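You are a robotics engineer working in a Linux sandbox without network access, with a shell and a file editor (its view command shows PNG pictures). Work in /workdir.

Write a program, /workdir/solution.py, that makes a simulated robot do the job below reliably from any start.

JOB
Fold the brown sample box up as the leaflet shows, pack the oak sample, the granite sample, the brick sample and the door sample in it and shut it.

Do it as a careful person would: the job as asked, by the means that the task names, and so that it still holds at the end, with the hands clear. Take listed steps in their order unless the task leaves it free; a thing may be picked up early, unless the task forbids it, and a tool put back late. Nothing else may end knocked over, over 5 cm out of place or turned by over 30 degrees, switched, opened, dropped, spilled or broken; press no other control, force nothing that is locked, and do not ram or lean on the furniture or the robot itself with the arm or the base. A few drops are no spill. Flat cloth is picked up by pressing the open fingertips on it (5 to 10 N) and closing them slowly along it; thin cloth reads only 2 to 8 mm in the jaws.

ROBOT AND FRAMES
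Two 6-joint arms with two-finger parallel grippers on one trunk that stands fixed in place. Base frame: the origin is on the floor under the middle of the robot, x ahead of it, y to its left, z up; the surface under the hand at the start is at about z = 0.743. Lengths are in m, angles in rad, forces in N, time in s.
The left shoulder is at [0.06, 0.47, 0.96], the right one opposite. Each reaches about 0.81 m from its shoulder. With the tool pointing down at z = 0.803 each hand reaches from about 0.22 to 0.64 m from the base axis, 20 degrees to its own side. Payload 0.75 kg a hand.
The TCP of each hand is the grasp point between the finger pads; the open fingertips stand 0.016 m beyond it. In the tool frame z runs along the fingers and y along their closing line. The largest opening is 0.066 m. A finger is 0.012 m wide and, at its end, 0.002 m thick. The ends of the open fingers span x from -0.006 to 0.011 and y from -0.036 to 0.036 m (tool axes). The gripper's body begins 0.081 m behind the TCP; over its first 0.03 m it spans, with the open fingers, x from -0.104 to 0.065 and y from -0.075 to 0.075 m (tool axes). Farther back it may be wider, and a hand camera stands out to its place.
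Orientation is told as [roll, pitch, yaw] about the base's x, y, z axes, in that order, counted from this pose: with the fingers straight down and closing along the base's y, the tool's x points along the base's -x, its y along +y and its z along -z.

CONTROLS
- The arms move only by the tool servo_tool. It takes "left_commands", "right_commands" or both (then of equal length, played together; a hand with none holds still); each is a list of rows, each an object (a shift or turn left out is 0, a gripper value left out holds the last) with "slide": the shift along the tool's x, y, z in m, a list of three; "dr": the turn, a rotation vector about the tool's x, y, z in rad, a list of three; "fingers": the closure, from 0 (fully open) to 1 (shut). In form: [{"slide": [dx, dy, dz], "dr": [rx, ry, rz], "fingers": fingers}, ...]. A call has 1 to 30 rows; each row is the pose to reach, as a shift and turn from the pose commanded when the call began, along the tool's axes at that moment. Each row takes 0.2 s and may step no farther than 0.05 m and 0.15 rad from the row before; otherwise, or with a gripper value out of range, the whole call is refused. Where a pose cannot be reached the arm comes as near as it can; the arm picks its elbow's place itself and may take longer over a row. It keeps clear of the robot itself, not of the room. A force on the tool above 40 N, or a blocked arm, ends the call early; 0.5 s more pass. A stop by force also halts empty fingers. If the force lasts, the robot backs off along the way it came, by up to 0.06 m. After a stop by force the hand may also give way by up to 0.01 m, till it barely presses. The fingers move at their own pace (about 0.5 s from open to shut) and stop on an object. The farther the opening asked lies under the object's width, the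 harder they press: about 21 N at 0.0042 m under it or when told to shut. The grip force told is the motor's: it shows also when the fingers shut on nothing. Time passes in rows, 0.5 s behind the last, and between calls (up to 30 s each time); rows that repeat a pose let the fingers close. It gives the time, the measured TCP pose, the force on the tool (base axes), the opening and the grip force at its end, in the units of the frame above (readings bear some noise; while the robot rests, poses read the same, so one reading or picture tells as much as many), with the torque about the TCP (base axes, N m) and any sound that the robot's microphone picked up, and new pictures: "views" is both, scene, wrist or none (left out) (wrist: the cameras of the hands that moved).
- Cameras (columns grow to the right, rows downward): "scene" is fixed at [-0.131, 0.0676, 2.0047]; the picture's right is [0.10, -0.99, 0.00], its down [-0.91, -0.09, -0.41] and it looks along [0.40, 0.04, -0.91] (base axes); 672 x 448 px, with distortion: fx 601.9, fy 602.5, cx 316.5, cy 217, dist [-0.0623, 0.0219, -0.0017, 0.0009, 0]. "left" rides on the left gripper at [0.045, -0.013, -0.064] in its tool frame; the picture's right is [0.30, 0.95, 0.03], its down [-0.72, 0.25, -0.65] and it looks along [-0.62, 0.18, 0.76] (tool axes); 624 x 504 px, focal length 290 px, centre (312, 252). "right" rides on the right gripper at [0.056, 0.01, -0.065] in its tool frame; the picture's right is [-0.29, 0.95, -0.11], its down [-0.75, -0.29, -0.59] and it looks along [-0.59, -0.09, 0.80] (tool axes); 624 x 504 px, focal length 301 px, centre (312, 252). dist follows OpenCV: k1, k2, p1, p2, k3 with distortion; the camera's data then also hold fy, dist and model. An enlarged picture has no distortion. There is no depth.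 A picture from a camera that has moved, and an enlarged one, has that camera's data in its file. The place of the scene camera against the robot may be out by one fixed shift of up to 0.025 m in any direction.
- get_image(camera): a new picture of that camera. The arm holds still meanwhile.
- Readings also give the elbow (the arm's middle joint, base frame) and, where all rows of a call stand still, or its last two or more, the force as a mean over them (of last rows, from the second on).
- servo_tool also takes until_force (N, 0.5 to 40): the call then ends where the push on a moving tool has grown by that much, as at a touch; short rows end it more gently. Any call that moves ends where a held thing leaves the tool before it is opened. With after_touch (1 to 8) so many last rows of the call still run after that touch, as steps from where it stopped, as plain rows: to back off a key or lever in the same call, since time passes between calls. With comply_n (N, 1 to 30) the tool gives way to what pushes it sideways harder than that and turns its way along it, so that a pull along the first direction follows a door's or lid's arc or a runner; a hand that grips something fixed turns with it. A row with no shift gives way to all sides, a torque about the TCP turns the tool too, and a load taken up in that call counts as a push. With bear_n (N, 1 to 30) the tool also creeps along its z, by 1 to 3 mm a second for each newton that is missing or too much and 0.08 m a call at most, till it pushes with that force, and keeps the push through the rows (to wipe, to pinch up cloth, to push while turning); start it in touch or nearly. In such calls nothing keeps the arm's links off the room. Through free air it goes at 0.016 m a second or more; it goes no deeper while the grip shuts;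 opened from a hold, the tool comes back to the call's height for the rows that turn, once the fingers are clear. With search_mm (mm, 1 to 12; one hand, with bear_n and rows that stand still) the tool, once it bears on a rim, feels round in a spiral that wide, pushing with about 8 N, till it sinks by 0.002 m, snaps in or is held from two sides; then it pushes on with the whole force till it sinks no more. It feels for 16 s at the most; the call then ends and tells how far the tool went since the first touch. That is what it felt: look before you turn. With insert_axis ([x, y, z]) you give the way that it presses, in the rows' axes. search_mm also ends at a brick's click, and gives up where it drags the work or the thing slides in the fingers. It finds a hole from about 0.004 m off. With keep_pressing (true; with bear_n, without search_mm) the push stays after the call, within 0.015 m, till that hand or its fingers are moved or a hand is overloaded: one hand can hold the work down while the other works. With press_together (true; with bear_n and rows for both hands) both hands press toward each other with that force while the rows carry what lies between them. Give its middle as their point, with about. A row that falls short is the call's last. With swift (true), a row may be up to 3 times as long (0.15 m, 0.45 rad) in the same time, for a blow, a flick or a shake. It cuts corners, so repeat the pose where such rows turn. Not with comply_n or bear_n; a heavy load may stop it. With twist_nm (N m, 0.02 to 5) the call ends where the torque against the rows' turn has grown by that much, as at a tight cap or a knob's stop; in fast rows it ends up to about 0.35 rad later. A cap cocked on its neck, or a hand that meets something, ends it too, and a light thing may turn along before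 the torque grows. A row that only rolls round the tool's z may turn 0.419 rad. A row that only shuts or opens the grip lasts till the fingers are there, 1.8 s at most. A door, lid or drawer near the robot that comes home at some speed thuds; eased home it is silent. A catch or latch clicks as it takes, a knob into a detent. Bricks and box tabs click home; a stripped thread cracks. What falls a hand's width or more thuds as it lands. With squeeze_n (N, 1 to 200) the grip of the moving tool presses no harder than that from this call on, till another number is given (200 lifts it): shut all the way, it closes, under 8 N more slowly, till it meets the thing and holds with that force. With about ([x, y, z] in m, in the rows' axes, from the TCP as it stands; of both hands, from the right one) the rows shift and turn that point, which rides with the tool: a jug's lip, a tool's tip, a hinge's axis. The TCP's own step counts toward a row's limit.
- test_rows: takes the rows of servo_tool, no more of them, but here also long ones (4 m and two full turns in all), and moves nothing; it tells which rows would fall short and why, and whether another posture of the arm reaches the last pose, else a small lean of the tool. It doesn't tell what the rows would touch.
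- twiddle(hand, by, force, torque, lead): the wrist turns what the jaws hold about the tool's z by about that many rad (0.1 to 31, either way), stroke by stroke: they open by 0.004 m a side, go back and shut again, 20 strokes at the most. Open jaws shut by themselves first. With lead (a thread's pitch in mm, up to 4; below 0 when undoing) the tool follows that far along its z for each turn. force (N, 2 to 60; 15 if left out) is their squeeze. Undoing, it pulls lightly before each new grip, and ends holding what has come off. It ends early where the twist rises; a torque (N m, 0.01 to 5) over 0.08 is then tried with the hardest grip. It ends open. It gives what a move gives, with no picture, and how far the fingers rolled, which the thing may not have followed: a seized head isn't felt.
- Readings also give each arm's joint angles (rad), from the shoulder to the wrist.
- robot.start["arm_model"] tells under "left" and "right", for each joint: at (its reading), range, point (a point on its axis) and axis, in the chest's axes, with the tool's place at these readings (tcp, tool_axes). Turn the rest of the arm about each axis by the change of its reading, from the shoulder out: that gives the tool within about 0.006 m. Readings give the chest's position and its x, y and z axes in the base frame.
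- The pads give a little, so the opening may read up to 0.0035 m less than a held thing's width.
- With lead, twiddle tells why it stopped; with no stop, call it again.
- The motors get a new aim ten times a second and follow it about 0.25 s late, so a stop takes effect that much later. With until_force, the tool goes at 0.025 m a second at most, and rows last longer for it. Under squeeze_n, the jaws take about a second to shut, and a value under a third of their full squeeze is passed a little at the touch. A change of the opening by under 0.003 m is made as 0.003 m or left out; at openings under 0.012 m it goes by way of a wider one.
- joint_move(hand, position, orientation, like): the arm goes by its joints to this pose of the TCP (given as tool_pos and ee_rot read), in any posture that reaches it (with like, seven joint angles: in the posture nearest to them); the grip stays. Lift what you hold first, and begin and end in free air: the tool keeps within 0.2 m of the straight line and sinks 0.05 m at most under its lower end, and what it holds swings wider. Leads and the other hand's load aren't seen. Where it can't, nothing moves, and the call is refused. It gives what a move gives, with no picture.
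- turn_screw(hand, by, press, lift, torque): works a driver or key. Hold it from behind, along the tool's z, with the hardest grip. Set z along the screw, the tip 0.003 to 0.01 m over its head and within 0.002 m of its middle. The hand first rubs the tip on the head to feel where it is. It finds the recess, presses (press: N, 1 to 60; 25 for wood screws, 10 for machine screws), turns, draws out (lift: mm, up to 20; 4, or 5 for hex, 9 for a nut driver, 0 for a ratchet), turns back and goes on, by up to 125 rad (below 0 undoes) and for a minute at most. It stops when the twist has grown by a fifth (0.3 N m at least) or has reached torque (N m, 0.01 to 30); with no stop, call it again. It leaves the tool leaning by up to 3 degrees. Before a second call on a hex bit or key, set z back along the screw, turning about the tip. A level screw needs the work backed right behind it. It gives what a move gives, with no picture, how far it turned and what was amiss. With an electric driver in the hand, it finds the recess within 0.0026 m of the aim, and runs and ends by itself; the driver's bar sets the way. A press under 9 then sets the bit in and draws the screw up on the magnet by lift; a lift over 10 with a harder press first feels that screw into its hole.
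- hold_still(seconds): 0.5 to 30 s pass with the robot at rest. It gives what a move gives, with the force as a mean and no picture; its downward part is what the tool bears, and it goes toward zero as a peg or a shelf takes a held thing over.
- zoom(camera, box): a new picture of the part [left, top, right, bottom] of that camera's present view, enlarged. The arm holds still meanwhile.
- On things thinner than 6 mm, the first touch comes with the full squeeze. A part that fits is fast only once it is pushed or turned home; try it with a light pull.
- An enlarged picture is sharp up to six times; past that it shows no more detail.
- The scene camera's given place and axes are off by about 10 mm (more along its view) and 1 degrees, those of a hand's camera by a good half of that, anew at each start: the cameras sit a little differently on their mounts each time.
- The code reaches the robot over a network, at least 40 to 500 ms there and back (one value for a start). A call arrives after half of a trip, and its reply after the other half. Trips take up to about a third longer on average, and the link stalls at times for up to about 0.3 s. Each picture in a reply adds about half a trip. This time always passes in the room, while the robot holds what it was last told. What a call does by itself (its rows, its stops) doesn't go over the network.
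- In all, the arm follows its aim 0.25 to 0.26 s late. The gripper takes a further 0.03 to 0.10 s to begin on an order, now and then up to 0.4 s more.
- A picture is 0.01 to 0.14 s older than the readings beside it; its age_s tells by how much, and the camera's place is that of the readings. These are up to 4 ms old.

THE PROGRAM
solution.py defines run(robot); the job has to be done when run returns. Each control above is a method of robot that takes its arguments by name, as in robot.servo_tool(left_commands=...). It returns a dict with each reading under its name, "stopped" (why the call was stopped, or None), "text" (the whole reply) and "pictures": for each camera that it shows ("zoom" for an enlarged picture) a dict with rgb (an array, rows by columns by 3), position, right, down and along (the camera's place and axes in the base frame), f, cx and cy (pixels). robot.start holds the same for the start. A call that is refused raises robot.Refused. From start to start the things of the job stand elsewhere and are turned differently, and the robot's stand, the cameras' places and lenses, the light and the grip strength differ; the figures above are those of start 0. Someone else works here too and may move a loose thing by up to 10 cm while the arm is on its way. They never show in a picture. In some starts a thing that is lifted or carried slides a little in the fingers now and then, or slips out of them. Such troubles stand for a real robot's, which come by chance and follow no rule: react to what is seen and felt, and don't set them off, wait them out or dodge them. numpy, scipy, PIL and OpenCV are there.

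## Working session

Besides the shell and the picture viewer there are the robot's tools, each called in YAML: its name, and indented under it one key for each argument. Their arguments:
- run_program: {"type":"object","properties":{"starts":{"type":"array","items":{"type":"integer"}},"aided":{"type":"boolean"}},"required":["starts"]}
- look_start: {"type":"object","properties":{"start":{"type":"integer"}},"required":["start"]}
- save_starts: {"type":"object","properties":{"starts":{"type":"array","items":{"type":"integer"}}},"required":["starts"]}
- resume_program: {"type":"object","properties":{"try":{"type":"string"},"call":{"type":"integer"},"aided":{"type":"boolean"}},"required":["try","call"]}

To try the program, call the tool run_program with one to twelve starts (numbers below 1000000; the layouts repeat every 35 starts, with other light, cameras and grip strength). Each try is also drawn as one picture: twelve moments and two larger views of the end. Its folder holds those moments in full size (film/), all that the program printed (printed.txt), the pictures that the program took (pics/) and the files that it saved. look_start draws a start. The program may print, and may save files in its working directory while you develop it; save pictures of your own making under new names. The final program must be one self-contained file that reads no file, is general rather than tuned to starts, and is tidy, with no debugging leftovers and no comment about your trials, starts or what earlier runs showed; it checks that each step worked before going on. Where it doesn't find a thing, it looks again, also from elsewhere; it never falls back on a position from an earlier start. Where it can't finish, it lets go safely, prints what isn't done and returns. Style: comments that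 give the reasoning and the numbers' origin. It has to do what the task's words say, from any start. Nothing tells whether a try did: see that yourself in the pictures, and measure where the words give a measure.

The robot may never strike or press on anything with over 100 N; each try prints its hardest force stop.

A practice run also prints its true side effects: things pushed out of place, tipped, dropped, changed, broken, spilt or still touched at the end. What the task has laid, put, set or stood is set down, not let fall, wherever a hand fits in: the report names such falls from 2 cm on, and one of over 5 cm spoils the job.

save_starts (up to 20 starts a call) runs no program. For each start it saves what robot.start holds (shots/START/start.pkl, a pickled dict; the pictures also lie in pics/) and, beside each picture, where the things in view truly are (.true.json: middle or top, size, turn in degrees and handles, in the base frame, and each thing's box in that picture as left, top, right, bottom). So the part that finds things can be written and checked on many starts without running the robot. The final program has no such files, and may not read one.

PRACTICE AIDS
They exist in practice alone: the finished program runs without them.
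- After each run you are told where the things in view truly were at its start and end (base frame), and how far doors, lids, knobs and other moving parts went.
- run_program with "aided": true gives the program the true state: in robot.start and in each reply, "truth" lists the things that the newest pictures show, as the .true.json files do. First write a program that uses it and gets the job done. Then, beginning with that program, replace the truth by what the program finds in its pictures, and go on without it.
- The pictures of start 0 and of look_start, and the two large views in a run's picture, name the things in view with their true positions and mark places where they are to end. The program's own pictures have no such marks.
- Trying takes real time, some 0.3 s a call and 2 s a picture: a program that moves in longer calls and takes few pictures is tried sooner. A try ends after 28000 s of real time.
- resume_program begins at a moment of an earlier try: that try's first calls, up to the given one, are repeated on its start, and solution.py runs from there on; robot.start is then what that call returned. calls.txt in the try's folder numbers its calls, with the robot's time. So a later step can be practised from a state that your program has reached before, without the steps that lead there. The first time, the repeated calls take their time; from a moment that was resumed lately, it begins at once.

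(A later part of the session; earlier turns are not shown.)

run_program:
  starts: [198,301,302,303,304,305,306,307,308,309]
  aided: true

```text
start 198: the program ran to its end; ended at 1634 s after 774 calls; force stops 1, the hardest at 45 N; side effects: none; picture: runs/104_start198/film.png
truly, at the start (base frame, m): brown sample box middle [0.365, 0.257, 0.742], turned -4.0 degrees; oak sample middle [0.632, 0.121, 0.751], turned 130.0 degrees; brown sample box inside top [0.365, 0.259, 0.743], turned -4.0 degrees; granite sample middle [0.482, -0.074, 0.75], turned -89.0 degrees; brick sample middle [0.515, 0.035, 0.75], turned -38.0 degrees; door sample middle [0.367, -0.043, 0.75], turned 127.0 degrees; brown sample box front wall middle [0.358, 0.148, 0.742], turned to -0.0 degrees (shut 90.0, open 0.0); brown sample box wall top middle [0.356, 0.117, 0.742], turned to -0.0 degrees (shut 90.0, open 0.0); brown sample box inner wall middle [0.354, 0.087, 0.742], turned to -0.0 degrees (shut 90.0, open 0.0); brown sample box right front ear middle [0.482, 0.141, 0.742], turned to -0.0 degrees (shut 90.0, open 0.0); brown sample box right side middle [0.489, 0.248, 0.742], turned to 0.0 degrees (shut 90.0, open 0.0); brown sample box left front ear middle [0.234, 0.158, 0.742], turned to -0.0 degrees (shut 90.0, open 0.0); brown sample box left side middle [0.241, 0.265, 0.742], turned to 0.0 degrees (shut 90.0, open 0.0); brown sample box back wall middle [0.373, 0.366, 0.742], turned to -0.0 degrees (shut 90.0, open 0.0); brown sample box right back ear middle [0.496, 0.356, 0.742], turned to 0.0 degrees (shut 90.0, open 0.0); brown sample box left back ear middle [0.249, 0.373, 0.742], turned to 0.0 degrees (shut 90.0, open 0.0)
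truly, at the end (base frame, m): brown sample box middle [0.42, 0.626, 0.742], turned 15.0 degrees; oak sample middle [0.632, 0.121, 0.751], turned 130.0 degrees; brown sample box inside top [0.419, 0.627, 0.744], turned 15.0 degrees; granite sample middle [0.482, -0.074, 0.75], turned -89.0 degrees; brick sample middle [0.515, 0.035, 0.75], turned -38.0 degrees; door sample middle [0.367, -0.043, 0.75], turned 127.0 degrees; brown sample box wall top middle [0.452, 0.505, 0.78], turned to 33.4 degrees (shut 90.0, open 0.0); brown sample box inner wall middle [0.451, 0.511, 0.809], turned to 33.8 degrees (shut 90.0, open 0.0); brown sample box front wall middle [0.447, 0.526, 0.759], turned to 39.5 degrees (shut 90.0, open 0.0); brown sample box left front ear middle [0.374, 0.529, 0.771], turned to 83.6 degrees (shut 90.0, open 0.0); brown sample box right front ear middle [0.507, 0.565, 0.771], turned to 83.4 degrees (shut 90.0, open 0.0); brown sample box left side middle [0.325, 0.6, 0.77], turned to 86.4 degrees (shut 90.0, open 0.0); brown sample box right side middle [0.514, 0.651, 0.77], turned to 87.3 degrees (shut 90.0, open 0.0); leaflet middle [0.688, 0.442, 0.873], turned -82.0 degrees; brown sample box back wall middle [0.392, 0.731, 0.742], turned to -0.4 degrees (shut 90.0, open 0.0); brown sample box left back ear middle [0.293, 0.702, 0.769], turned to -8.2 degrees (shut 90.0, open 0.0)
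truly, parts that move: brown sample box front wall turns from 90 (shut) to 0 (open) degrees: -0 at the start, -0.1 to 91.8 on the way, 39.5 at the end; brown sample box wall top turns from 90 (shut) to 0 (open) degrees: -0 at the start, -0.4 to 98.4 on the way, 33.4 at the end; brown sample box inner wall turns from 90 (shut) to 0 (open) degrees: -0 at the start, -0.6 to 60.5 on the way, 33.8 at the end; brown sample box right front ear turns from 90 (shut) to 0 (open) degrees: -0 at the start, -25 to 140.7 on the way, 83.4 at the end; brown sample box right side turns from 90 (shut) to 0 (open) degrees: 0 at the start, 0 to 146.8 on the way, 87.3 at the end; brown sample box left front ear turns from 90 (shut) to 0 (open) degrees: -0 at the start, -20 to 140.9 on the way, 83.6 at the end; brown sample box left side turns from 90 (shut) to 0 (open) degrees: 0 at the start, 0 to 144.9 on the way, 86.4 at the end; brown sample box back wall turns from 90 (shut) to 0 (open) degrees: -0 at the start, -2.3 to 1 on the way, -0.4 at the end
Setback while trying to lock the inner wall: forced 2.
Setback while trying to lock the inner wall: the fingers have not got hold of the card.
Setback while trying to lock the inner wall: the fingers have not got hold of the card.
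Setback while trying to lock the inner wall: stopped in row 1 (left hand): the force on the tool passed its limit at 45 N (the readings are from after the stop); the commanded pose is now the measured one.
Setback while trying to lock the inner wall: the fingers have not got hold of the card.
Setback while trying to lock the inner wall: the fingers have not got hold of the card.

start 301: the program ran to its end; ended at 1029 s after 442 calls; force stops 0; side effects: none; picture: runs/104_start301/film.png
truly, at the start (base frame, m): brown sample box middle [0.421, 0.36, 0.746], turned -2.0 degrees; oak sample middle [0.368, 0.069, 0.756], turned 169.0 degrees; brown sample box inside top [0.421, 0.361, 0.747], turned -2.0 degrees; granite sample middle [0.291, -0.106, 0.755], turned 174.0 degrees; brick sample middle [0.302, -0.016, 0.753], turned -87.0 degrees; door sample middle [0.479, 0.055, 0.754], turned -128.0 degrees; brown sample box left front ear middle [0.294, 0.256, 0.746], turned to -0.0 degrees (shut 90.0, open 0.0); brown sample box left side middle [0.297, 0.363, 0.746], turned to 0.0 degrees (shut 90.0, open 0.0); brown sample box front wall middle [0.418, 0.25, 0.746], turned to -0.0 degrees (shut 90.0, open 0.0); brown sample box wall top middle [0.417, 0.22, 0.746], turned to -0.0 degrees (shut 90.0, open 0.0); brown sample box inner wall middle [0.417, 0.189, 0.746], turned to -0.0 degrees (shut 90.0, open 0.0); brown sample box left back ear middle [0.3, 0.471, 0.746], turned to 0.0 degrees (shut 90.0, open 0.0); brown sample box back wall middle [0.424, 0.469, 0.746], turned to -0.0 degrees (shut 90.0, open 0.0); brown sample box right front ear middle [0.542, 0.249, 0.746], turned to -0.0 degrees (shut 90.0, open 0.0); brown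 sample box right side middle [0.545, 0.356, 0.746], turned to 0.0 degrees (shut 90.0, open 0.0); brown sample box right back ear middle [0.548, 0.464, 0.746], turned to 0.0 degrees (shut 90.0, open 0.0)
truly, at the end (base frame, m): brown sample box middle [0.446, 0.325, 0.746], turned -8.0 degrees; oak sample middle [0.368, 0.069, 0.756], turned 169.0 degrees; brown sample box inside top [0.446, 0.327, 0.747], turned -8.0 degrees; granite sample middle [0.291, -0.106, 0.755], turned 174.0 degrees; brick sample middle [0.302, -0.016, 0.753], turned -87.0 degrees; door sample middle [0.479, 0.055, 0.754], turned -128.0 degrees; brown sample box wall top middle [0.435, 0.247, 0.801], turned to 79.6 degrees (shut 90.0, open 0.0); brown sample box left front ear middle [0.368, 0.257, 0.774], turned to 89.6 degrees (shut 90.0, open 0.0); brown sample box inner wall middle [0.436, 0.251, 0.775], turned to 99.5 degrees (shut 90.0, open 0.0); brown sample box front wall middle [0.435, 0.244, 0.773], turned to 89.6 degrees (shut 90.0, open 0.0); brown sample box left side middle [0.35, 0.339, 0.773], turned to 88.8 degrees (shut 90.0, open 0.0); brown sample box right side middle [0.542, 0.311, 0.773], turned to 88.8 degrees (shut 90.0, open 0.0); brown sample box left back ear middle [0.36, 0.445, 0.773], turned to -10.9 degrees (shut 90.0, open 0.0); brown sample box back wall middle [0.461, 0.433, 0.746], turned to -0.0 degrees (shut 90.0, open 0.0); brown sample box right back ear middle [0.563, 0.417, 0.773], turned to -10.7 degrees (shut 90.0, open 0.0); leaflet middle [0.744, 0.295, 0.877], turned -91.0 degrees
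truly, parts that move: brown sample box left front ear turns from 90 (shut) to 0 (open) degrees: -0 at the start, -24.2 to 139.3 on the way, 89.6 at the end; brown sample box left side turns from 90 (shut) to 0 (open) degrees: 0 at the start, 0 to 146.5 on the way, 88.8 at the end; brown sample box front wall turns from 90 (shut) to 0 (open) degrees: -0 at the start, -0.3 to 91.2 on the way, 89.6 at the end; brown sample box wall top turns from 90 (shut) to 0 (open) degrees: -0 at the start, -0 to 97.7 on the way, 79.6 at the end; brown sample box inner wall turns from 90 (shut) to 0 (open) degrees: -0 at the start, -0 to 106.8 on the way, 99.5 at the end; brown sample box left back ear turns from 90 (shut) to 0 (open) degrees: 0 at the start, -24.5 to 0.3 on the way, -10.9 at the end; brown sample box back wall turns from 90 (shut) to 0 (open) degrees: -0 at the start, -2 to 1.2 on the way, -0 at the end; brown sample box right front ear turns from 90 (shut) to 0 (open) degrees: -0 at the start, -24.1 to 139.3 on the way, 89.6 at the end

start 302: the program ran to its end; ended at 1080 s after 476 calls; force stops 0; side effects: none; picture: runs/104_start302/film.png
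truly, at the start (base frame, m): brown sample box middle [0.405, 0.115, 0.74], turned 23.0 degrees; oak sample middle [0.465, -0.279, 0.75], turned 104.0 degrees; brown sample box inside top [0.404, 0.116, 0.741], turned 23.0 degrees; granite sample middle [0.339, -0.173, 0.748], turned 152.0 degrees; brick sample middle [0.571, -0.098, 0.748], turned 36.0 degrees; door sample middle [0.454, -0.139, 0.747], turned -112.0 degrees; brown sample box left side middle [0.29, 0.066, 0.74], turned to 0.0 degrees (shut 90.0, open 0.0); brown sample box left front ear middle [0.332, -0.033, 0.74], turned to -0.0 degrees (shut 90.0, open 0.0); brown sample box left back ear middle [0.249, 0.165, 0.74], turned to 0.0 degrees (shut 90.0, open 0.0); brown sample box front wall middle [0.447, 0.014, 0.74], turned to -0.0 degrees (shut 90.0, open 0.0); brown sample box back wall middle [0.362, 0.215, 0.74], turned to -0.0 degrees (shut 90.0, open 0.0); brown sample box wall top middle [0.459, -0.015, 0.74], turned to -0.0 degrees (shut 90.0, open 0.0); brown sample box inner wall middle [0.471, -0.042, 0.74], turned to -0.0 degrees (shut 90.0, open 0.0); brown sample box left lid wing middle [0.216, 0.27, 0.74], turned to 0.0 degrees (shut 90.0, open 0.0); brown sample box lid middle [0.322, 0.311, 0.74], turned to 0.0 degrees (shut 90.0, open 0.0); brown sample box right side middle [0.519, 0.163, 0.74], turned to 0.0 degrees (shut 90.0, open 0.0)
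truly, at the end (base frame, m): brown sample box middle [0.413, 0.284, 0.74], turned -11.0 degrees; oak sample middle [0.465, -0.279, 0.75], turned 104.0 degrees; brown sample box inside top [0.413, 0.286, 0.741], turned -11.0 degrees; granite sample middle [0.339, -0.173, 0.748], turned 152.0 degrees; brick sample middle [0.571, -0.098, 0.748], turned 36.0 degrees; door sample middle [0.454, -0.139, 0.747], turned -112.0 degrees; brown sample box wall top middle [0.398, 0.207, 0.795], turned to 79.5 degrees (shut 90.0, open 0.0); brown sample box front wall middle [0.397, 0.204, 0.767], turned to 89.6 degrees (shut 90.0, open 0.0); brown sample box inner wall middle [0.399, 0.211, 0.769], turned to 99.6 degrees (shut 90.0, open 0.0); brown sample box left side middle [0.317, 0.302, 0.767], turned to 88.8 degrees (shut 90.0, open 0.0); brown sample box right side middle [0.508, 0.266, 0.767], turned to 88.8 degrees (shut 90.0, open 0.0); brown sample box left back ear middle [0.334, 0.408, 0.767], turned to -6.8 degrees (shut 90.0, open 0.0); brown sample box back wall middle [0.434, 0.391, 0.74], turned to -0.0 degrees (shut 90.0, open 0.0); brown sample box right back ear middle [0.533, 0.37, 0.767], turned to -9.8 degrees (shut 90.0, open 0.0); leaflet middle [0.698, 0.171, 0.871], turned -91.0 degrees; air scrubber switch middle [0.405, -0.46, 0.61], turned to -0.0 degrees (shut 0.0, open 50.0)
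truly, parts that move: brown sample box left side turns from 90 (shut) to 0 (open) degrees: 0 at the start, 0 to 144.3 on the way, 88.8 at the end; brown sample box left front ear turns from 90 (shut) to 0 (open) degrees: -0 at the start, -18.2 to 140.5 on the way, 89.6 at the end; brown sample box left back ear turns from 90 (shut) to 0 (open) degrees: 0 at the start, -18.4 to 0.2 on the way, -6.8 at the end; brown sample box front wall turns from 90 (shut) to 0 (open) degrees: -0 at the start, -0.1 to 91.2 on the way, 89.6 at the end; brown sample box back wall turns from 90 (shut) to 0 (open) degrees: -0 at the start, -2 to 0.1 on the way, -0 at the end; brown sample box wall top turns from 90 (shut) to 0 (open) degrees: -0 at the start, -0 to 98.2 on the way, 79.5 at the end; brown sample box inner wall turns from 90 (shut) to 0 (open) degrees: -0 at the start, -0 to 107.5 on the way, 99.6 at the end; brown sample box left lid wing turns from 90 (shut) to 0 (open) degrees: 0 at the start, 0 to 0.1 on the way, 0.1 at the end
Setback while trying to lock the inner wall: forced 1.

start 303: the program ran to its end; ended at 1540 s after 680 calls; force stops 0; side effects: none; picture: runs/104_start303/film.png
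truly, at the start (base frame, m): brown sample box middle [0.365, 0.257, 0.742], turned -4.0 degrees; oak sample middle [0.632, 0.121, 0.751], turned 130.0 degrees; brown sample box inside top [0.365, 0.259, 0.743], turned -4.0 degrees; granite sample middle [0.482, -0.074, 0.75], turned -89.0 degrees; brick sample middle [0.515, 0.035, 0.75], turned -38.0 degrees; door sample middle [0.367, -0.043, 0.75], turned 127.0 degrees; brown sample box front wall middle [0.358, 0.148, 0.742], turned to -0.0 degrees (shut 90.0, open 0.0); brown sample box wall top middle [0.356, 0.117, 0.742], turned to -0.0 degrees (shut 90.0, open 0.0); brown sample box inner wall middle [0.354, 0.087, 0.742], turned to -0.0 degrees (shut 90.0, open 0.0); brown sample box left side middle [0.241, 0.265, 0.742], turned to 0.0 degrees (shut 90.0, open 0.0); brown sample box right side middle [0.489, 0.248, 0.742], turned to 0.0 degrees (shut 90.0, open 0.0); brown sample box left front ear middle [0.234, 0.158, 0.742], turned to -0.0 degrees (shut 90.0, open 0.0); brown sample box right front ear middle [0.482, 0.141, 0.742], turned to -0.0 degrees (shut 90.0, open 0.0); brown sample box back wall middle [0.373, 0.366, 0.742], turned to -0.0 degrees (shut 90.0, open 0.0); brown sample box left back ear middle [0.249, 0.373, 0.742], turned to 0.0 degrees (shut 90.0, open 0.0); brown sample box right back ear middle [0.496, 0.356, 0.742], turned to 0.0 degrees (shut 90.0, open 0.0)
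truly, at the end (base frame, m): brown sample box middle [0.435, 0.506, 0.742], turned 18.0 degrees; oak sample middle [0.632, 0.121, 0.751], turned 130.0 degrees; brown sample box inside top [0.435, 0.508, 0.743], turned 18.0 degrees; granite sample middle [0.482, -0.074, 0.75], turned -89.0 degrees; brick sample middle [0.515, 0.035, 0.75], turned -38.0 degrees; door sample middle [0.367, -0.043, 0.75], turned 127.0 degrees; brown sample box inner wall middle [0.474, 0.383, 0.79], turned to 33.9 degrees (shut 90.0, open 0.0); brown sample box front wall middle [0.468, 0.403, 0.75], turned to 16.3 degrees (shut 90.0, open 0.0); brown sample box wall top middle [0.476, 0.377, 0.761], turned to 55.3 degrees (shut 90.0, open 0.0); brown sample box right front ear middle [0.526, 0.45, 0.772], turned to 84.1 degrees (shut 90.0, open 0.0); brown sample box left front ear middle [0.394, 0.408, 0.771], turned to 83.7 degrees (shut 90.0, open 0.0); brown sample box right side middle [0.529, 0.536, 0.77], turned to 85.6 degrees (shut 90.0, open 0.0); brown sample box left side middle [0.342, 0.477, 0.77], turned to 86.3 degrees (shut 90.0, open 0.0); leaflet middle [0.688, 0.442, 0.873], turned -82.0 degrees; brown sample box back wall middle [0.402, 0.611, 0.742], turned to -0.0 degrees (shut 90.0, open 0.0); brown sample box right back ear middle [0.502, 0.64, 0.769], turned to -10.9 degrees (shut 90.0, open 0.0)
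truly, parts that move: brown sample box front wall turns from 90 (shut) to 0 (open) degrees: -0 at the start, -0.6 to 91.5 on the way, 16.3 at the end; brown sample box wall top turns from 90 (shut) to 0 (open) degrees: -0 at the start, -0 to 97.3 on the way, 55.3 at the end; brown sample box inner wall turns from 90 (shut) to 0 (open) degrees: -0 at the start, -0.1 to 61.4 on the way, 33.9 at the end; brown sample box left side turns from 90 (shut) to 0 (open) degrees: 0 at the start, 0 to 144.9 on the way, 86.3 at the end; brown sample box right side turns from 90 (shut) to 0 (open) degrees: 0 at the start, 0 to 146.6 on the way, 85.6 at the end; brown sample box left front ear turns from 90 (shut) to 0 (open) degrees: -0 at the start, -19.8 to 140.9 on the way, 83.7 at the end; brown sample box right front ear turns from 90 (shut) to 0 (open) degrees: -0 at the start, -24.5 to 142.2 on the way, 84.1 at the end; brown sample box back wall turns from 90 (shut) to 0 (open) degrees: -0 at the start, -1.9 to 0.1 on the way, -0 at the end
Setback while trying to lock the inner wall: forced 2.
Setback while trying to lock the inner wall: the fingers have not got hold of the card.
Setback while trying to lock the inner wall: the fingers have not got hold of the card.
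Setback while trying to lock the inner wall: the fingers have not got hold of the card.
Setback while trying to lock the inner wall: the fingers have not got hold of the card.
Setback while trying to lock the inner wall: the fingers have not got hold of the card.

start 304: the program ran to its end; ended at 925 s after 421 calls; force stops 0; side effects: none; picture: runs/104_start304/film.png
truly, at the start (base frame, m): brown sample box middle [0.377, 0.133, 0.751], turned -7.0 degrees; oak sample middle [0.544, -0.052, 0.76], turned 163.0 degrees; brown sample box inside top [0.377, 0.135, 0.752], turned -7.0 degrees; granite sample middle [0.476, -0.174, 0.759], turned -23.0 degrees; brick sample middle [0.278, -0.173, 0.759], turned -95.0 degrees; door sample middle [0.397, -0.122, 0.758], turned -98.0 degrees; brown sample box inner wall middle [0.356, -0.036, 0.751], turned to -0.0 degrees (shut 90.0, open 0.0); brown sample box wall top middle [0.36, -0.006, 0.751], turned to -0.0 degrees (shut 90.0, open 0.0); brown sample box left front ear middle [0.241, 0.041, 0.751], turned to -0.0 degrees (shut 90.0, open 0.0); brown sample box left side middle [0.254, 0.148, 0.751], turned to 0.0 degrees (shut 90.0, open 0.0); brown sample box front wall middle [0.363, 0.024, 0.751], turned to -0.0 degrees (shut 90.0, open 0.0); brown sample box right front ear middle [0.487, 0.011, 0.751], turned to -0.0 degrees (shut 90.0, open 0.0); brown sample box left back ear middle [0.267, 0.255, 0.751], turned to 0.0 degrees (shut 90.0, open 0.0); brown sample box back wall middle [0.39, 0.241, 0.751], turned to -0.0 degrees (shut 90.0, open 0.0); brown sample box right side middle [0.5, 0.118, 0.751], turned to 0.0 degrees (shut 90.0, open 0.0); brown sample box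 right back ear middle [0.513, 0.224, 0.751], turned to 0.0 degrees (shut 90.0, open 0.0)
truly, at the end (base frame, m): brown sample box middle [0.391, 0.271, 0.751], turned -7.0 degrees; oak sample middle [0.544, -0.052, 0.76], turned 163.0 degrees; brown sample box inside top [0.392, 0.273, 0.752], turned -7.0 degrees; granite sample middle [0.476, -0.174, 0.759], turned -23.0 degrees; brick sample middle [0.278, -0.173, 0.759], turned -95.0 degrees; door sample middle [0.397, -0.122, 0.758], turned -98.0 degrees; brown sample box wall top middle [0.382, 0.193, 0.806], turned to 79.4 degrees (shut 90.0, open 0.0); brown sample box front wall middle [0.382, 0.19, 0.778], turned to 89.6 degrees (shut 90.0, open 0.0); brown sample box inner wall middle [0.382, 0.197, 0.78], turned to 99.7 degrees (shut 90.0, open 0.0); brown sample box left side middle [0.295, 0.283, 0.778], turned to 88.8 degrees (shut 90.0, open 0.0); brown sample box right side middle [0.488, 0.26, 0.778], turned to 88.8 degrees (shut 90.0, open 0.0); brown sample box left back ear middle [0.304, 0.39, 0.778], turned to -7.2 degrees (shut 90.0, open 0.0); brown sample box back wall middle [0.404, 0.38, 0.751], turned to -0.0 degrees (shut 90.0, open 0.0); brown sample box right back ear middle [0.505, 0.365, 0.778], turned to -9.5 degrees (shut 90.0, open 0.0); leaflet middle [0.706, 0.242, 0.882], turned -93.0 degrees; brown sample box lid middle [0.417, 0.483, 0.751], turned to 0.0 degrees (shut 90.0, open 0.0)
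truly, parts that move: brown sample box inner wall turns from 90 (shut) to 0 (open) degrees: -0 at the start, -0 to 108.8 on the way, 99.7 at the end; brown sample box wall top turns from 90 (shut) to 0 (open) degrees: -0 at the start, -0 to 97.6 on the way, 79.4 at the end; brown sample box left front ear turns from 90 (shut) to 0 (open) degrees: -0 at the start, -18.5 to 141.1 on the way, 89.6 at the end; brown sample box left side turns from 90 (shut) to 0 (open) degrees: 0 at the start, 0 to 144.4 on the way, 88.8 at the end; brown sample box front wall turns from 90 (shut) to 0 (open) degrees: -0 at the start, -0 to 90.9 on the way, 89.6 at the end; brown sample box right front ear turns from 90 (shut) to 0 (open) degrees: -0 at the start, -22.2 to 139.7 on the way, 89.6 at the end; brown sample box left back ear turns from 90 (shut) to 0 (open) degrees: 0 at the start, -18.7 to 0.2 on the way, -7.2 at the end; brown sample box back wall turns from 90 (shut) to 0 (open) degrees: -0 at the start, -2.2 to 0.3 on the way, -0 at the end

start 305: the program ran to its end; ended at 1574 s after 814 calls; force stops 0; side effects: dehumidifier dial was changed; sample box roll is still touched; sample box inner is still touched; picture: runs/104_start305/film.png
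truly, at the start (base frame, m): brown sample box middle [0.35, 0.141, 0.749], turned 6.0 degrees; oak sample middle [0.516, -0.226, 0.759], turned 62.0 degrees; brown sample box inside top [0.35, 0.143, 0.75], turned 6.0 degrees; granite sample middle [0.405, -0.29, 0.758], turned -122.0 degrees; brick sample middle [0.568, -0.102, 0.757], turned -88.0 degrees; door sample middle [0.459, -0.12, 0.756], turned -152.0 degrees; brown sample box left front ear middle [0.237, 0.022, 0.749], turned to -0.0 degrees (shut 90.0, open 0.0); brown sample box left side middle [0.226, 0.129, 0.749], turned to 0.0 degrees (shut 90.0, open 0.0); brown sample box front wall middle [0.361, 0.032, 0.749], turned to -0.0 degrees (shut 90.0, open 0.0); brown sample box wall top middle [0.364, 0.002, 0.749], turned to -0.0 degrees (shut 90.0, open 0.0); brown sample box inner wall middle [0.367, -0.029, 0.749], turned to -0.0 degrees (shut 90.0, open 0.0); brown sample box left back ear middle [0.216, 0.236, 0.749], turned to 0.0 degrees (shut 90.0, open 0.0); brown sample box back wall middle [0.339, 0.25, 0.749], turned to -0.0 degrees (shut 90.0, open 0.0); brown sample box right front ear middle [0.484, 0.046, 0.749], turned to -0.0 degrees (shut 90.0, open 0.0); brown sample box right side middle [0.473, 0.154, 0.749], turned to 0.0 degrees (shut 90.0, open 0.0); air scrubber switch middle [0.541, -0.465, 0.62], turned to -0.0 degrees (shut 0.0, open 50.0)
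truly, at the end (base frame, m): brown sample box middle [0.334, 0.409, 0.749], turned 6.0 degrees; oak sample middle [0.516, -0.226, 0.759], turned 62.0 degrees; brown sample box inside top [0.334, 0.41, 0.751], turned 6.0 degrees; granite sample middle [0.405, -0.29, 0.758], turned -122.0 degrees; brick sample middle [0.568, -0.102, 0.757], turned -88.0 degrees; door sample middle [0.459, -0.12, 0.756], turned -152.0 degrees; brown sample box wall top middle [0.349, 0.273, 0.762], turned to 69.8 degrees (shut 90.0, open 0.0); brown sample box inner wall middle [0.349, 0.275, 0.792], turned to 15.5 degrees (shut 90.0, open 0.0); brown sample box front wall middle [0.346, 0.3, 0.754], turned to 9.7 degrees (shut 90.0, open 0.0); brown sample box right front ear middle [0.413, 0.335, 0.779], turned to 82.1 degrees (shut 90.0, open 0.0); brown sample box left front ear middle [0.273, 0.319, 0.779], turned to 82.8 degrees (shut 90.0, open 0.0); brown sample box right side middle [0.432, 0.42, 0.777], turned to 84.9 degrees (shut 90.0, open 0.0); brown sample box left side middle [0.235, 0.397, 0.777], turned to 84.6 degrees (shut 90.0, open 0.0); brown sample box back wall middle [0.321, 0.517, 0.749], turned to -0.3 degrees (shut 90.0, open 0.0); brown sample box right back ear middle [0.423, 0.527, 0.777], turned to -6.8 degrees (shut 90.0, open 0.0); leaflet middle [0.619, 0.289, 0.88], turned -74.0 degrees
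truly, parts that move: brown sample box left front ear turns from 90 (shut) to 0 (open) degrees: -0 at the start, -18.4 to 140.6 on the way, 82.8 at the end; brown sample box left side turns from 90 (shut) to 0 (open) degrees: 0 at the start, 0 to 144.4 on the way, 84.6 at the end; brown sample box front wall turns from 90 (shut) to 0 (open) degrees: -0 at the start, -0.2 to 91.9 on the way, 9.7 at the end; brown sample box wall top turns from 90 (shut) to 0 (open) degrees: -0 at the start, -0 to 98.5 on the way, 69.8 at the end; brown sample box inner wall turns from 90 (shut) to 0 (open) degrees: -0 at the start, -0 to 62 on the way, 15.5 at the end; brown sample box left back ear turns from 90 (shut) to 0 (open) degrees: 0 at the start, -18.6 to 0.2 on the way, -6.9 at the end; brown sample box back wall turns from 90 (shut) to 0 (open) degrees: -0 at the start, -6.9 to 2.4 on the way, -0.3 at the end; brown sample box right front ear turns from 90 (shut) to 0 (open) degrees: -0 at the start, -22.2 to 140.3 on the way, 82.1 at the end
Setback while trying to lock the inner wall: forced 2.
Setback while trying to lock the inner wall: the fingers have not got hold of the card.
Setback while trying to lock the inner wall: the fingers have not got hold of the card.
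Setback while trying to lock the inner wall: the fingers have not got hold of the card.
Setback while trying to lock the inner wall: the fingers have not got hold of the card.
Setback while trying to lock the inner wall: the fingers have not got hold of the card.

start 306: the program ran to its end; ended at 1074 s after 436 calls; force stops 0; side effects: none; picture: runs/104_start306/film.png
truly, at the start (base frame, m): brown sample box middle [0.431, 0.13, 0.743], turned 6.0 degrees; oak sample middle [0.528, -0.278, 0.753], turned 148.0 degrees; brown sample box inside top [0.431, 0.131, 0.744], turned 6.0 degrees; granite sample middle [0.404, -0.221, 0.751], turned 103.0 degrees; brick sample middle [0.525, -0.149, 0.752], turned -50.0 degrees; door sample middle [0.343, -0.139, 0.75], turned 32.0 degrees; brown sample box left side middle [0.308, 0.116, 0.743], turned to 0.0 degrees (shut 90.0, open 0.0); brown sample box left front ear middle [0.32, 0.009, 0.743], turned to -0.0 degrees (shut 90.0, open 0.0); brown sample box left back ear middle [0.296, 0.223, 0.743], turned to 0.0 degrees (shut 90.0, open 0.0); brown sample box front wall middle [0.443, 0.021, 0.743], turned to -0.0 degrees (shut 90.0, open 0.0); brown sample box back wall middle [0.419, 0.238, 0.743], turned to -0.0 degrees (shut 90.0, open 0.0); brown sample box wall top middle [0.447, -0.01, 0.743], turned to -0.0 degrees (shut 90.0, open 0.0); brown sample box inner wall middle [0.45, -0.04, 0.743], turned to -0.0 degrees (shut 90.0, open 0.0); brown sample box left lid wing middle [0.294, 0.332, 0.743], turned to 0.0 degrees (shut 90.0, open 0.0); brown sample box lid middle [0.407, 0.342, 0.743], turned to 0.0 degrees (shut 90.0, open 0.0); brown sample box right side middle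 [0.554, 0.144, 0.743], turned to 0.0 degrees (shut 90.0, open 0.0)
truly, at the end (base frame, m): brown sample box middle [0.437, 0.291, 0.743], turned -8.0 degrees; oak sample middle [0.528, -0.278, 0.753], turned 148.0 degrees; brown sample box inside top [0.438, 0.292, 0.744], turned -8.0 degrees; granite sample middle [0.404, -0.221, 0.751], turned 103.0 degrees; brick sample middle [0.525, -0.149, 0.752], turned -50.0 degrees; door sample middle [0.343, -0.139, 0.75], turned 32.0 degrees; brown sample box wall top middle [0.427, 0.213, 0.798], turned to 79.6 degrees (shut 90.0, open 0.0); brown sample box inner wall middle [0.427, 0.217, 0.772], turned to 99.6 degrees (shut 90.0, open 0.0); brown sample box front wall middle [0.426, 0.21, 0.77], turned to 89.6 degrees (shut 90.0, open 0.0); brown sample box left side middle [0.341, 0.304, 0.77], turned to 88.8 degrees (shut 90.0, open 0.0); brown sample box right side middle [0.534, 0.278, 0.77], turned to 88.8 degrees (shut 90.0, open 0.0); brown sample box left back ear middle [0.352, 0.411, 0.77], turned to -6.8 degrees (shut 90.0, open 0.0); brown sample box back wall middle [0.452, 0.399, 0.743], turned to -0.0 degrees (shut 90.0, open 0.0); brown sample box right back ear middle [0.552, 0.383, 0.77], turned to -8.6 degrees (shut 90.0, open 0.0); leaflet middle [0.754, 0.151, 0.874], turned -86.0 degrees; brown sample box lid middle [0.466, 0.502, 0.743], turned to 0.0 degrees (shut 90.0, open 0.0)
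truly, parts that move: brown sample box left side turns from 90 (shut) to 0 (open) degrees: 0 at the start, 0 to 144.2 on the way, 88.8 at the end; brown sample box left front ear turns from 90 (shut) to 0 (open) degrees: -0 at the start, -18 to 141.7 on the way, 89.6 at the end; brown sample box left back ear turns from 90 (shut) to 0 (open) degrees: 0 at the start, -18.3 to 0.2 on the way, -6.8 at the end; brown sample box front wall turns from 90 (shut) to 0 (open) degrees: -0 at the start, -0 to 91.3 on the way, 89.6 at the end; brown sample box back wall turns from 90 (shut) to 0 (open) degrees: -0 at the start, -2 to 0.3 on the way, -0 at the end; brown sample box wall top turns from 90 (shut) to 0 (open) degrees: -0 at the start, -0.1 to 98.5 on the way, 79.6 at the end; brown sample box inner wall turns from 90 (shut) to 0 (open) degrees: -0 at the start, -0.3 to 107.8 on the way, 99.6 at the end; brown sample box left lid wing turns from 90 (shut) to 0 (open) degrees: 0 at the start, 0 to 0.2 on the way, 0.2 at the end

start 307: the program ran to its end; ended at 1630 s after 784 calls; force stops 0; side effects: sample box roll is still touched; sample box inner is still touched; picture: runs/104_start307/film.png
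truly, at the start (base frame, m): brown sample box middle [0.373, 0.164, 0.733], turned 32.0 degrees; oak sample middle [0.368, -0.169, 0.743], turned -42.0 degrees; brown sample box inside top [0.372, 0.165, 0.734], turned 32.0 degrees; granite sample middle [0.54, -0.173, 0.741], turned -141.0 degrees; brick sample middle [0.28, -0.088, 0.741], turned -79.0 degrees; door sample middle [0.51, -0.03, 0.74], turned 177.0 degrees; brown sample box left side middle [0.267, 0.098, 0.733], turned to 0.0 degrees (shut 90.0, open 0.0); brown sample box back wall middle [0.315, 0.256, 0.733], turned to -0.0 degrees (shut 90.0, open 0.0); brown sample box left back ear middle [0.21, 0.189, 0.733], turned to 0.0 degrees (shut 90.0, open 0.0); brown sample box left front ear middle [0.325, 0.007, 0.733], turned to -0.0 degrees (shut 90.0, open 0.0); brown sample box front wall middle [0.431, 0.071, 0.733], turned to -0.0 degrees (shut 90.0, open 0.0); brown sample box right side middle [0.478, 0.23, 0.733], turned to 0.0 degrees (shut 90.0, open 0.0); brown sample box wall top middle [0.447, 0.045, 0.733], turned to -0.0 degrees (shut 90.0, open 0.0); brown sample box lid middle [0.259, 0.344, 0.733], turned to -0.0 degrees (shut 90.0, open 0.0); brown sample box right back ear middle [0.421, 0.321, 0.733], turned to 0.0 degrees (shut 90.0, open 0.0); brown sample box left lid wing middle [0.162, 0.287, 0.733], turned to 0.0 degrees (shut 90.0, open 0.0)
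truly, at the end (base frame, m): brown sample box middle [0.473, 0.47, 0.733], turned 0.0 degrees; oak sample middle [0.368, -0.169, 0.743], turned -42.0 degrees; brown sample box inside top [0.473, 0.472, 0.734], turned 0.0 degrees; granite sample middle [0.54, -0.173, 0.741], turned -141.0 degrees; brick sample middle [0.28, -0.088, 0.741], turned -79.0 degrees; door sample middle [0.51, -0.03, 0.74], turned 177.0 degrees; brown sample box wall top middle [0.473, 0.334, 0.745], turned to 78.6 degrees (shut 90.0, open 0.0); brown sample box inner wall middle [0.474, 0.334, 0.776], turned to 2.0 degrees (shut 90.0, open 0.0); brown sample box front wall middle [0.473, 0.361, 0.737], turned to 9.4 degrees (shut 90.0, open 0.0); brown sample box left front ear middle [0.404, 0.388, 0.762], turned to 83.4 degrees (shut 90.0, open 0.0); brown sample box right front ear middle [0.542, 0.389, 0.762], turned to 83.4 degrees (shut 90.0, open 0.0); brown sample box left side middle [0.375, 0.469, 0.761], turned to 86.8 degrees (shut 90.0, open 0.0); brown sample box right side middle [0.571, 0.47, 0.76], turned to 86.7 degrees (shut 90.0, open 0.0); leaflet middle [0.693, 0.297, 0.864], turned -90.0 degrees; brown sample box back wall middle [0.472, 0.579, 0.733], turned to -0.1 degrees (shut 90.0, open 0.0); brown sample box left back ear middle [0.369, 0.576, 0.76], turned to -9.9 degrees (shut 90.0, open 0.0)
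truly, parts that move: brown sample box left side turns from 90 (shut) to 0 (open) degrees: 0 at the start, 0 to 146 on the way, 86.8 at the end; brown sample box back wall turns from 90 (shut) to 0 (open) degrees: -0 at the start, -2 to 2.6 on the way, -0.1 at the end; brown sample box left back ear turns from 90 (shut) to 0 (open) degrees: 0 at the start, -23 to 0.2 on the way, -9.9 at the end; brown sample box left front ear turns from 90 (shut) to 0 (open) degrees: -0 at the start, -22.8 to 141 on the way, 83.4 at the end; brown sample box front wall turns from 90 (shut) to 0 (open) degrees: -0 at the start, -0 to 91.2 on the way, 9.4 at the end; brown sample box right side turns from 90 (shut) to 0 (open) degrees: 0 at the start, 0 to 145.7 on the way, 86.7 at the end; brown sample box wall top turns from 90 (shut) to 0 (open) degrees: -0 at the start, -0 to 113.7 on the way, 78.6 at the end; brown sample box lid turns from 90 (shut) to 0 (open) degrees: -0 at the start, -0.1 to 0.1 on the way, 0 at the end
Setback while trying to lock the inner wall: forced 1.
Setback while trying to lock the inner wall: the fingers have not got hold of the card.
Setback while trying to lock the inner wall: the fingers have not got hold of the card.
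Setback while trying to lock the inner wall: the fingers have not got hold of the card.
Setback while trying to lock the inner wall: the fingers have not got hold of the card.
Setback while trying to lock the inner wall: the fingers have not got hold of the card.

start 308: the program ran to its end; ended at 1299 s after 508 calls; force stops 2, the hardest at 40 N; side effects: none; picture: runs/104_start308/film.png
truly, at the start (base frame, m): brown sample box middle [0.34, 0.213, 0.749], turned 13.0 degrees; oak sample middle [0.411, -0.035, 0.759], turned 60.0 degrees; brown sample box inside top [0.34, 0.215, 0.75], turned 13.0 degrees; granite sample middle [0.569, 0.099, 0.757], turned 90.0 degrees; brick sample middle [0.605, -0.038, 0.757], turned -9.0 degrees; door sample middle [0.39, -0.158, 0.756], turned -95.0 degrees; brown sample box inner wall middle [0.377, 0.047, 0.749], turned to -0.0 degrees (shut 90.0, open 0.0); brown sample box wall top middle [0.371, 0.076, 0.749], turned to -0.0 degrees (shut 90.0, open 0.0); brown sample box right side middle [0.461, 0.24, 0.749], turned to 0.0 degrees (shut 90.0, open 0.0); brown sample box front wall middle [0.364, 0.107, 0.749], turned to -0.0 degrees (shut 90.0, open 0.0); brown sample box left front ear middle [0.243, 0.081, 0.749], turned to -0.0 degrees (shut 90.0, open 0.0); brown sample box back wall middle [0.316, 0.32, 0.749], turned to -0.0 degrees (shut 90.0, open 0.0); brown sample box right front ear middle [0.485, 0.135, 0.749], turned to -0.0 degrees (shut 90.0, open 0.0); brown sample box left side middle [0.219, 0.186, 0.749], turned to 0.0 degrees (shut 90.0, open 0.0); brown sample box right back ear middle [0.437, 0.345, 0.749], turned to 0.0 degrees (shut 90.0, open 0.0);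 brown sample box left back ear middle [0.195, 0.291, 0.749], turned to 0.0 degrees (shut 90.0, open 0.0)
truly, at the end (base frame, m): brown sample box middle [0.333, 0.439, 0.751], turned 8.0 degrees; oak sample middle [0.411, -0.035, 0.759], turned 60.0 degrees; brown sample box inside top [0.333, 0.44, 0.752], turned 8.0 degrees; granite sample middle [0.313, 0.053, 0.757], turned 30.0 degrees; brick sample middle [0.605, -0.038, 0.757], turned -9.0 degrees; door sample middle [0.39, -0.158, 0.756], turned -95.0 degrees; brown sample box inner wall middle [0.346, 0.347, 0.815], turned to 33.8 degrees (shut 90.0, open 0.0); brown sample box right front ear middle [0.412, 0.367, 0.778], turned to 85.0 degrees (shut 90.0, open 0.0); brown sample box wall top middle [0.349, 0.324, 0.795], turned to 57.2 degrees (shut 90.0, open 0.0); brown sample box right side middle [0.43, 0.451, 0.778], turned to 87.0 degrees (shut 90.0, open 0.0); brown sample box front wall middle [0.346, 0.34, 0.77], turned to 52.1 degrees (shut 90.0, open 0.0); brown sample box left front ear middle [0.276, 0.348, 0.778], turned to 84.5 degrees (shut 90.0, open 0.0); brown sample box right back ear middle [0.421, 0.558, 0.78], turned to -10.4 degrees (shut 90.0, open 0.0); brown sample box left side middle [0.236, 0.425, 0.778], turned to 86.3 degrees (shut 90.0, open 0.0); leaflet middle [0.638, 0.402, 0.88], turned -70.0 degrees; brown sample box back wall middle [0.318, 0.547, 0.751], turned to -4.0 degrees (shut 90.0, open 0.0)
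truly, parts that move: brown sample box inner wall turns from 90 (shut) to 0 (open) degrees: -0 at the start, -0 to 61.6 on the way, 33.8 at the end; brown sample box wall top turns from 90 (shut) to 0 (open) degrees: -0 at the start, -0 to 97.5 on the way, 57.2 at the end; brown sample box right side turns from 90 (shut) to 0 (open) degrees: 0 at the start, 0 to 146.3 on the way, 87 at the end; brown sample box front wall turns from 90 (shut) to 0 (open) degrees: -0 at the start, -0 to 90.7 on the way, 52.1 at the end; brown sample box left front ear turns from 90 (shut) to 0 (open) degrees: -0 at the start, -20.4 to 140.9 on the way, 84.5 at the end; brown sample box back wall turns from 90 (shut) to 0 (open) degrees: -0 at the start, -40.6 to 0.1 on the way, -4 at the end; brown sample box right front ear turns from 90 (shut) to 0 (open) degrees: -0 at the start, -23.6 to 140.1 on the way, 85 at the end; brown sample box left side turns from 90 (shut) to 0 (open) degrees: 0 at the start, 0 to 145.1 on the way, 86.3 at the end
Setback while trying to fold the near side: stopped in row 1 (left hand): the force on the tool passed its limit at 40 N (the readings are from after the stop); the commanded pose is now the measured one.
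Setback while trying to fold the near side: stopped in row 1 (left hand): the force on the tool passed its limit at 40 N (the readings are from after the stop); the commanded pose is now the measured one.
Setback while trying to lock the inner wall: forced 2.
Setback while trying to lock the inner wall: there is no room for this step.
Setback while trying to lock the inner wall: there is no room for this step.
Setback while trying to lock the inner wall: there is no room for this step.
Setback while trying to lock the inner wall: there is no room for this step.
Setback while trying to lock the inner wall: there is no room for this step.

start 309: the program ran to its end; ended at 1173 s after 480 calls; force stops 0; side effects: none; picture: runs/104_start309/film.png
truly, at the start (base frame, m): brown sample box middle [0.402, 0.101, 0.736], turned -7.0 degrees; oak sample middle [0.569, -0.093, 0.746], turned -177.0 degrees; brown sample box inside top [0.402, 0.103, 0.737], turned -7.0 degrees; granite sample middle [0.326, -0.187, 0.745], turned 92.0 degrees; brick sample middle [0.439, -0.227, 0.744], turned -95.0 degrees; door sample middle [0.669, -0.227, 0.743], turned -106.0 degrees; brown sample box left side middle [0.279, 0.116, 0.736], turned to 0.0 degrees (shut 90.0, open 0.0); brown sample box inner wall middle [0.381, -0.068, 0.736], turned to -0.0 degrees (shut 90.0, open 0.0); brown sample box left front ear middle [0.265, 0.01, 0.736], turned to -0.0 degrees (shut 90.0, open 0.0); brown sample box wall top middle [0.384, -0.038, 0.736], turned to -0.0 degrees (shut 90.0, open 0.0); brown sample box front wall middle [0.388, -0.007, 0.736], turned to -0.0 degrees (shut 90.0, open 0.0); brown sample box left back ear middle [0.292, 0.223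, 0.736], turned to 0.0 degrees (shut 90.0, open 0.0); brown sample box back wall middle [0.415, 0.209, 0.736], turned to -0.0 degrees (shut 90.0, open 0.0); brown sample box right side middle [0.525, 0.086, 0.736], turned to 0.0 degrees (shut 90.0, open 0.0); brown sample box right front ear middle [0.511, -0.021, 0.736], turned to -0.0 degrees (shut 90.0, open 0.0); brown sample box right back ear middle [0.538, 0.192, 0.736], turned to 0.0 degrees (shut 90.0, open 0.0)
truly, at the end (base frame, m): brown sample box middle [0.427, 0.271, 0.736], turned -17.0 degrees; oak sample middle [0.569, -0.093, 0.746], turned -177.0 degrees; brown sample box inside top [0.427, 0.273, 0.737], turned -17.0 degrees; granite sample middle [0.326, -0.187, 0.745], turned 92.0 degrees; brick sample middle [0.439, -0.227, 0.744], turned -95.0 degrees; door sample middle [0.669, -0.227, 0.743], turned -106.0 degrees; brown sample box wall top middle [0.404, 0.196, 0.791], turned to 79.7 degrees (shut 90.0, open 0.0); brown sample box front wall middle [0.403, 0.193, 0.763], turned to 89.6 degrees (shut 90.0, open 0.0); brown sample box inner wall middle [0.405, 0.199, 0.765], turned to 99.4 degrees (shut 90.0, open 0.0); brown sample box left side middle [0.333, 0.299, 0.763], turned to 88.8 degrees (shut 90.0, open 0.0); brown sample box right side middle [0.52, 0.243, 0.763], turned to 88.8 degrees (shut 90.0, open 0.0); brown sample box left back ear middle [0.36, 0.403, 0.763], turned to -7.6 degrees (shut 90.0, open 0.0); brown sample box back wall middle [0.458, 0.376, 0.736], turned to -0.0 degrees (shut 90.0, open 0.0); brown sample box right back ear middle [0.555, 0.345, 0.763], turned to -9.9 degrees (shut 90.0, open 0.0); brown sample box lid middle [0.487, 0.475, 0.736],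 turned to 0.0 degrees (shut 90.0, open 0.0); brown sample box left lid wing middle [0.38, 0.511, 0.736], turned to 0.3 degrees (shut 90.0, open 0.0)
truly, parts that move: brown sample box left side turns from 90 (shut) to 0 (open) degrees: 0 at the start, 0 to 144.6 on the way, 88.8 at the end; brown sample box inner wall turns from 90 (shut) to 0 (open) degrees: -0 at the start, -0 to 108.7 on the way, 99.4 at the end; brown sample box left front ear turns from 90 (shut) to 0 (open) degrees: -0 at the start, -19 to 141.3 on the way, 89.6 at the end; brown sample box wall top turns from 90 (shut) to 0 (open) degrees: -0 at the start, -0 to 98.1 on the way, 79.7 at the end; brown sample box front wall turns from 90 (shut) to 0 (open) degrees: -0 at the start, -0.9 to 91.2 on the way, 89.6 at the end; brown sample box left back ear turns from 90 (shut) to 0 (open) degrees: 0 at the start, -19.3 to 0.2 on the way, -7.6 at the end; brown sample box back wall turns from 90 (shut) to 0 (open) degrees: -0 at the start, -2 to 0.1 on the way, -0 at the end; brown sample box right side turns from 90 (shut) to 0 (open) degrees: 0 at the start, 0 to 146 on the way, 88.8 at the end
Setback while trying to lock the inner wall: forced 1.
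```

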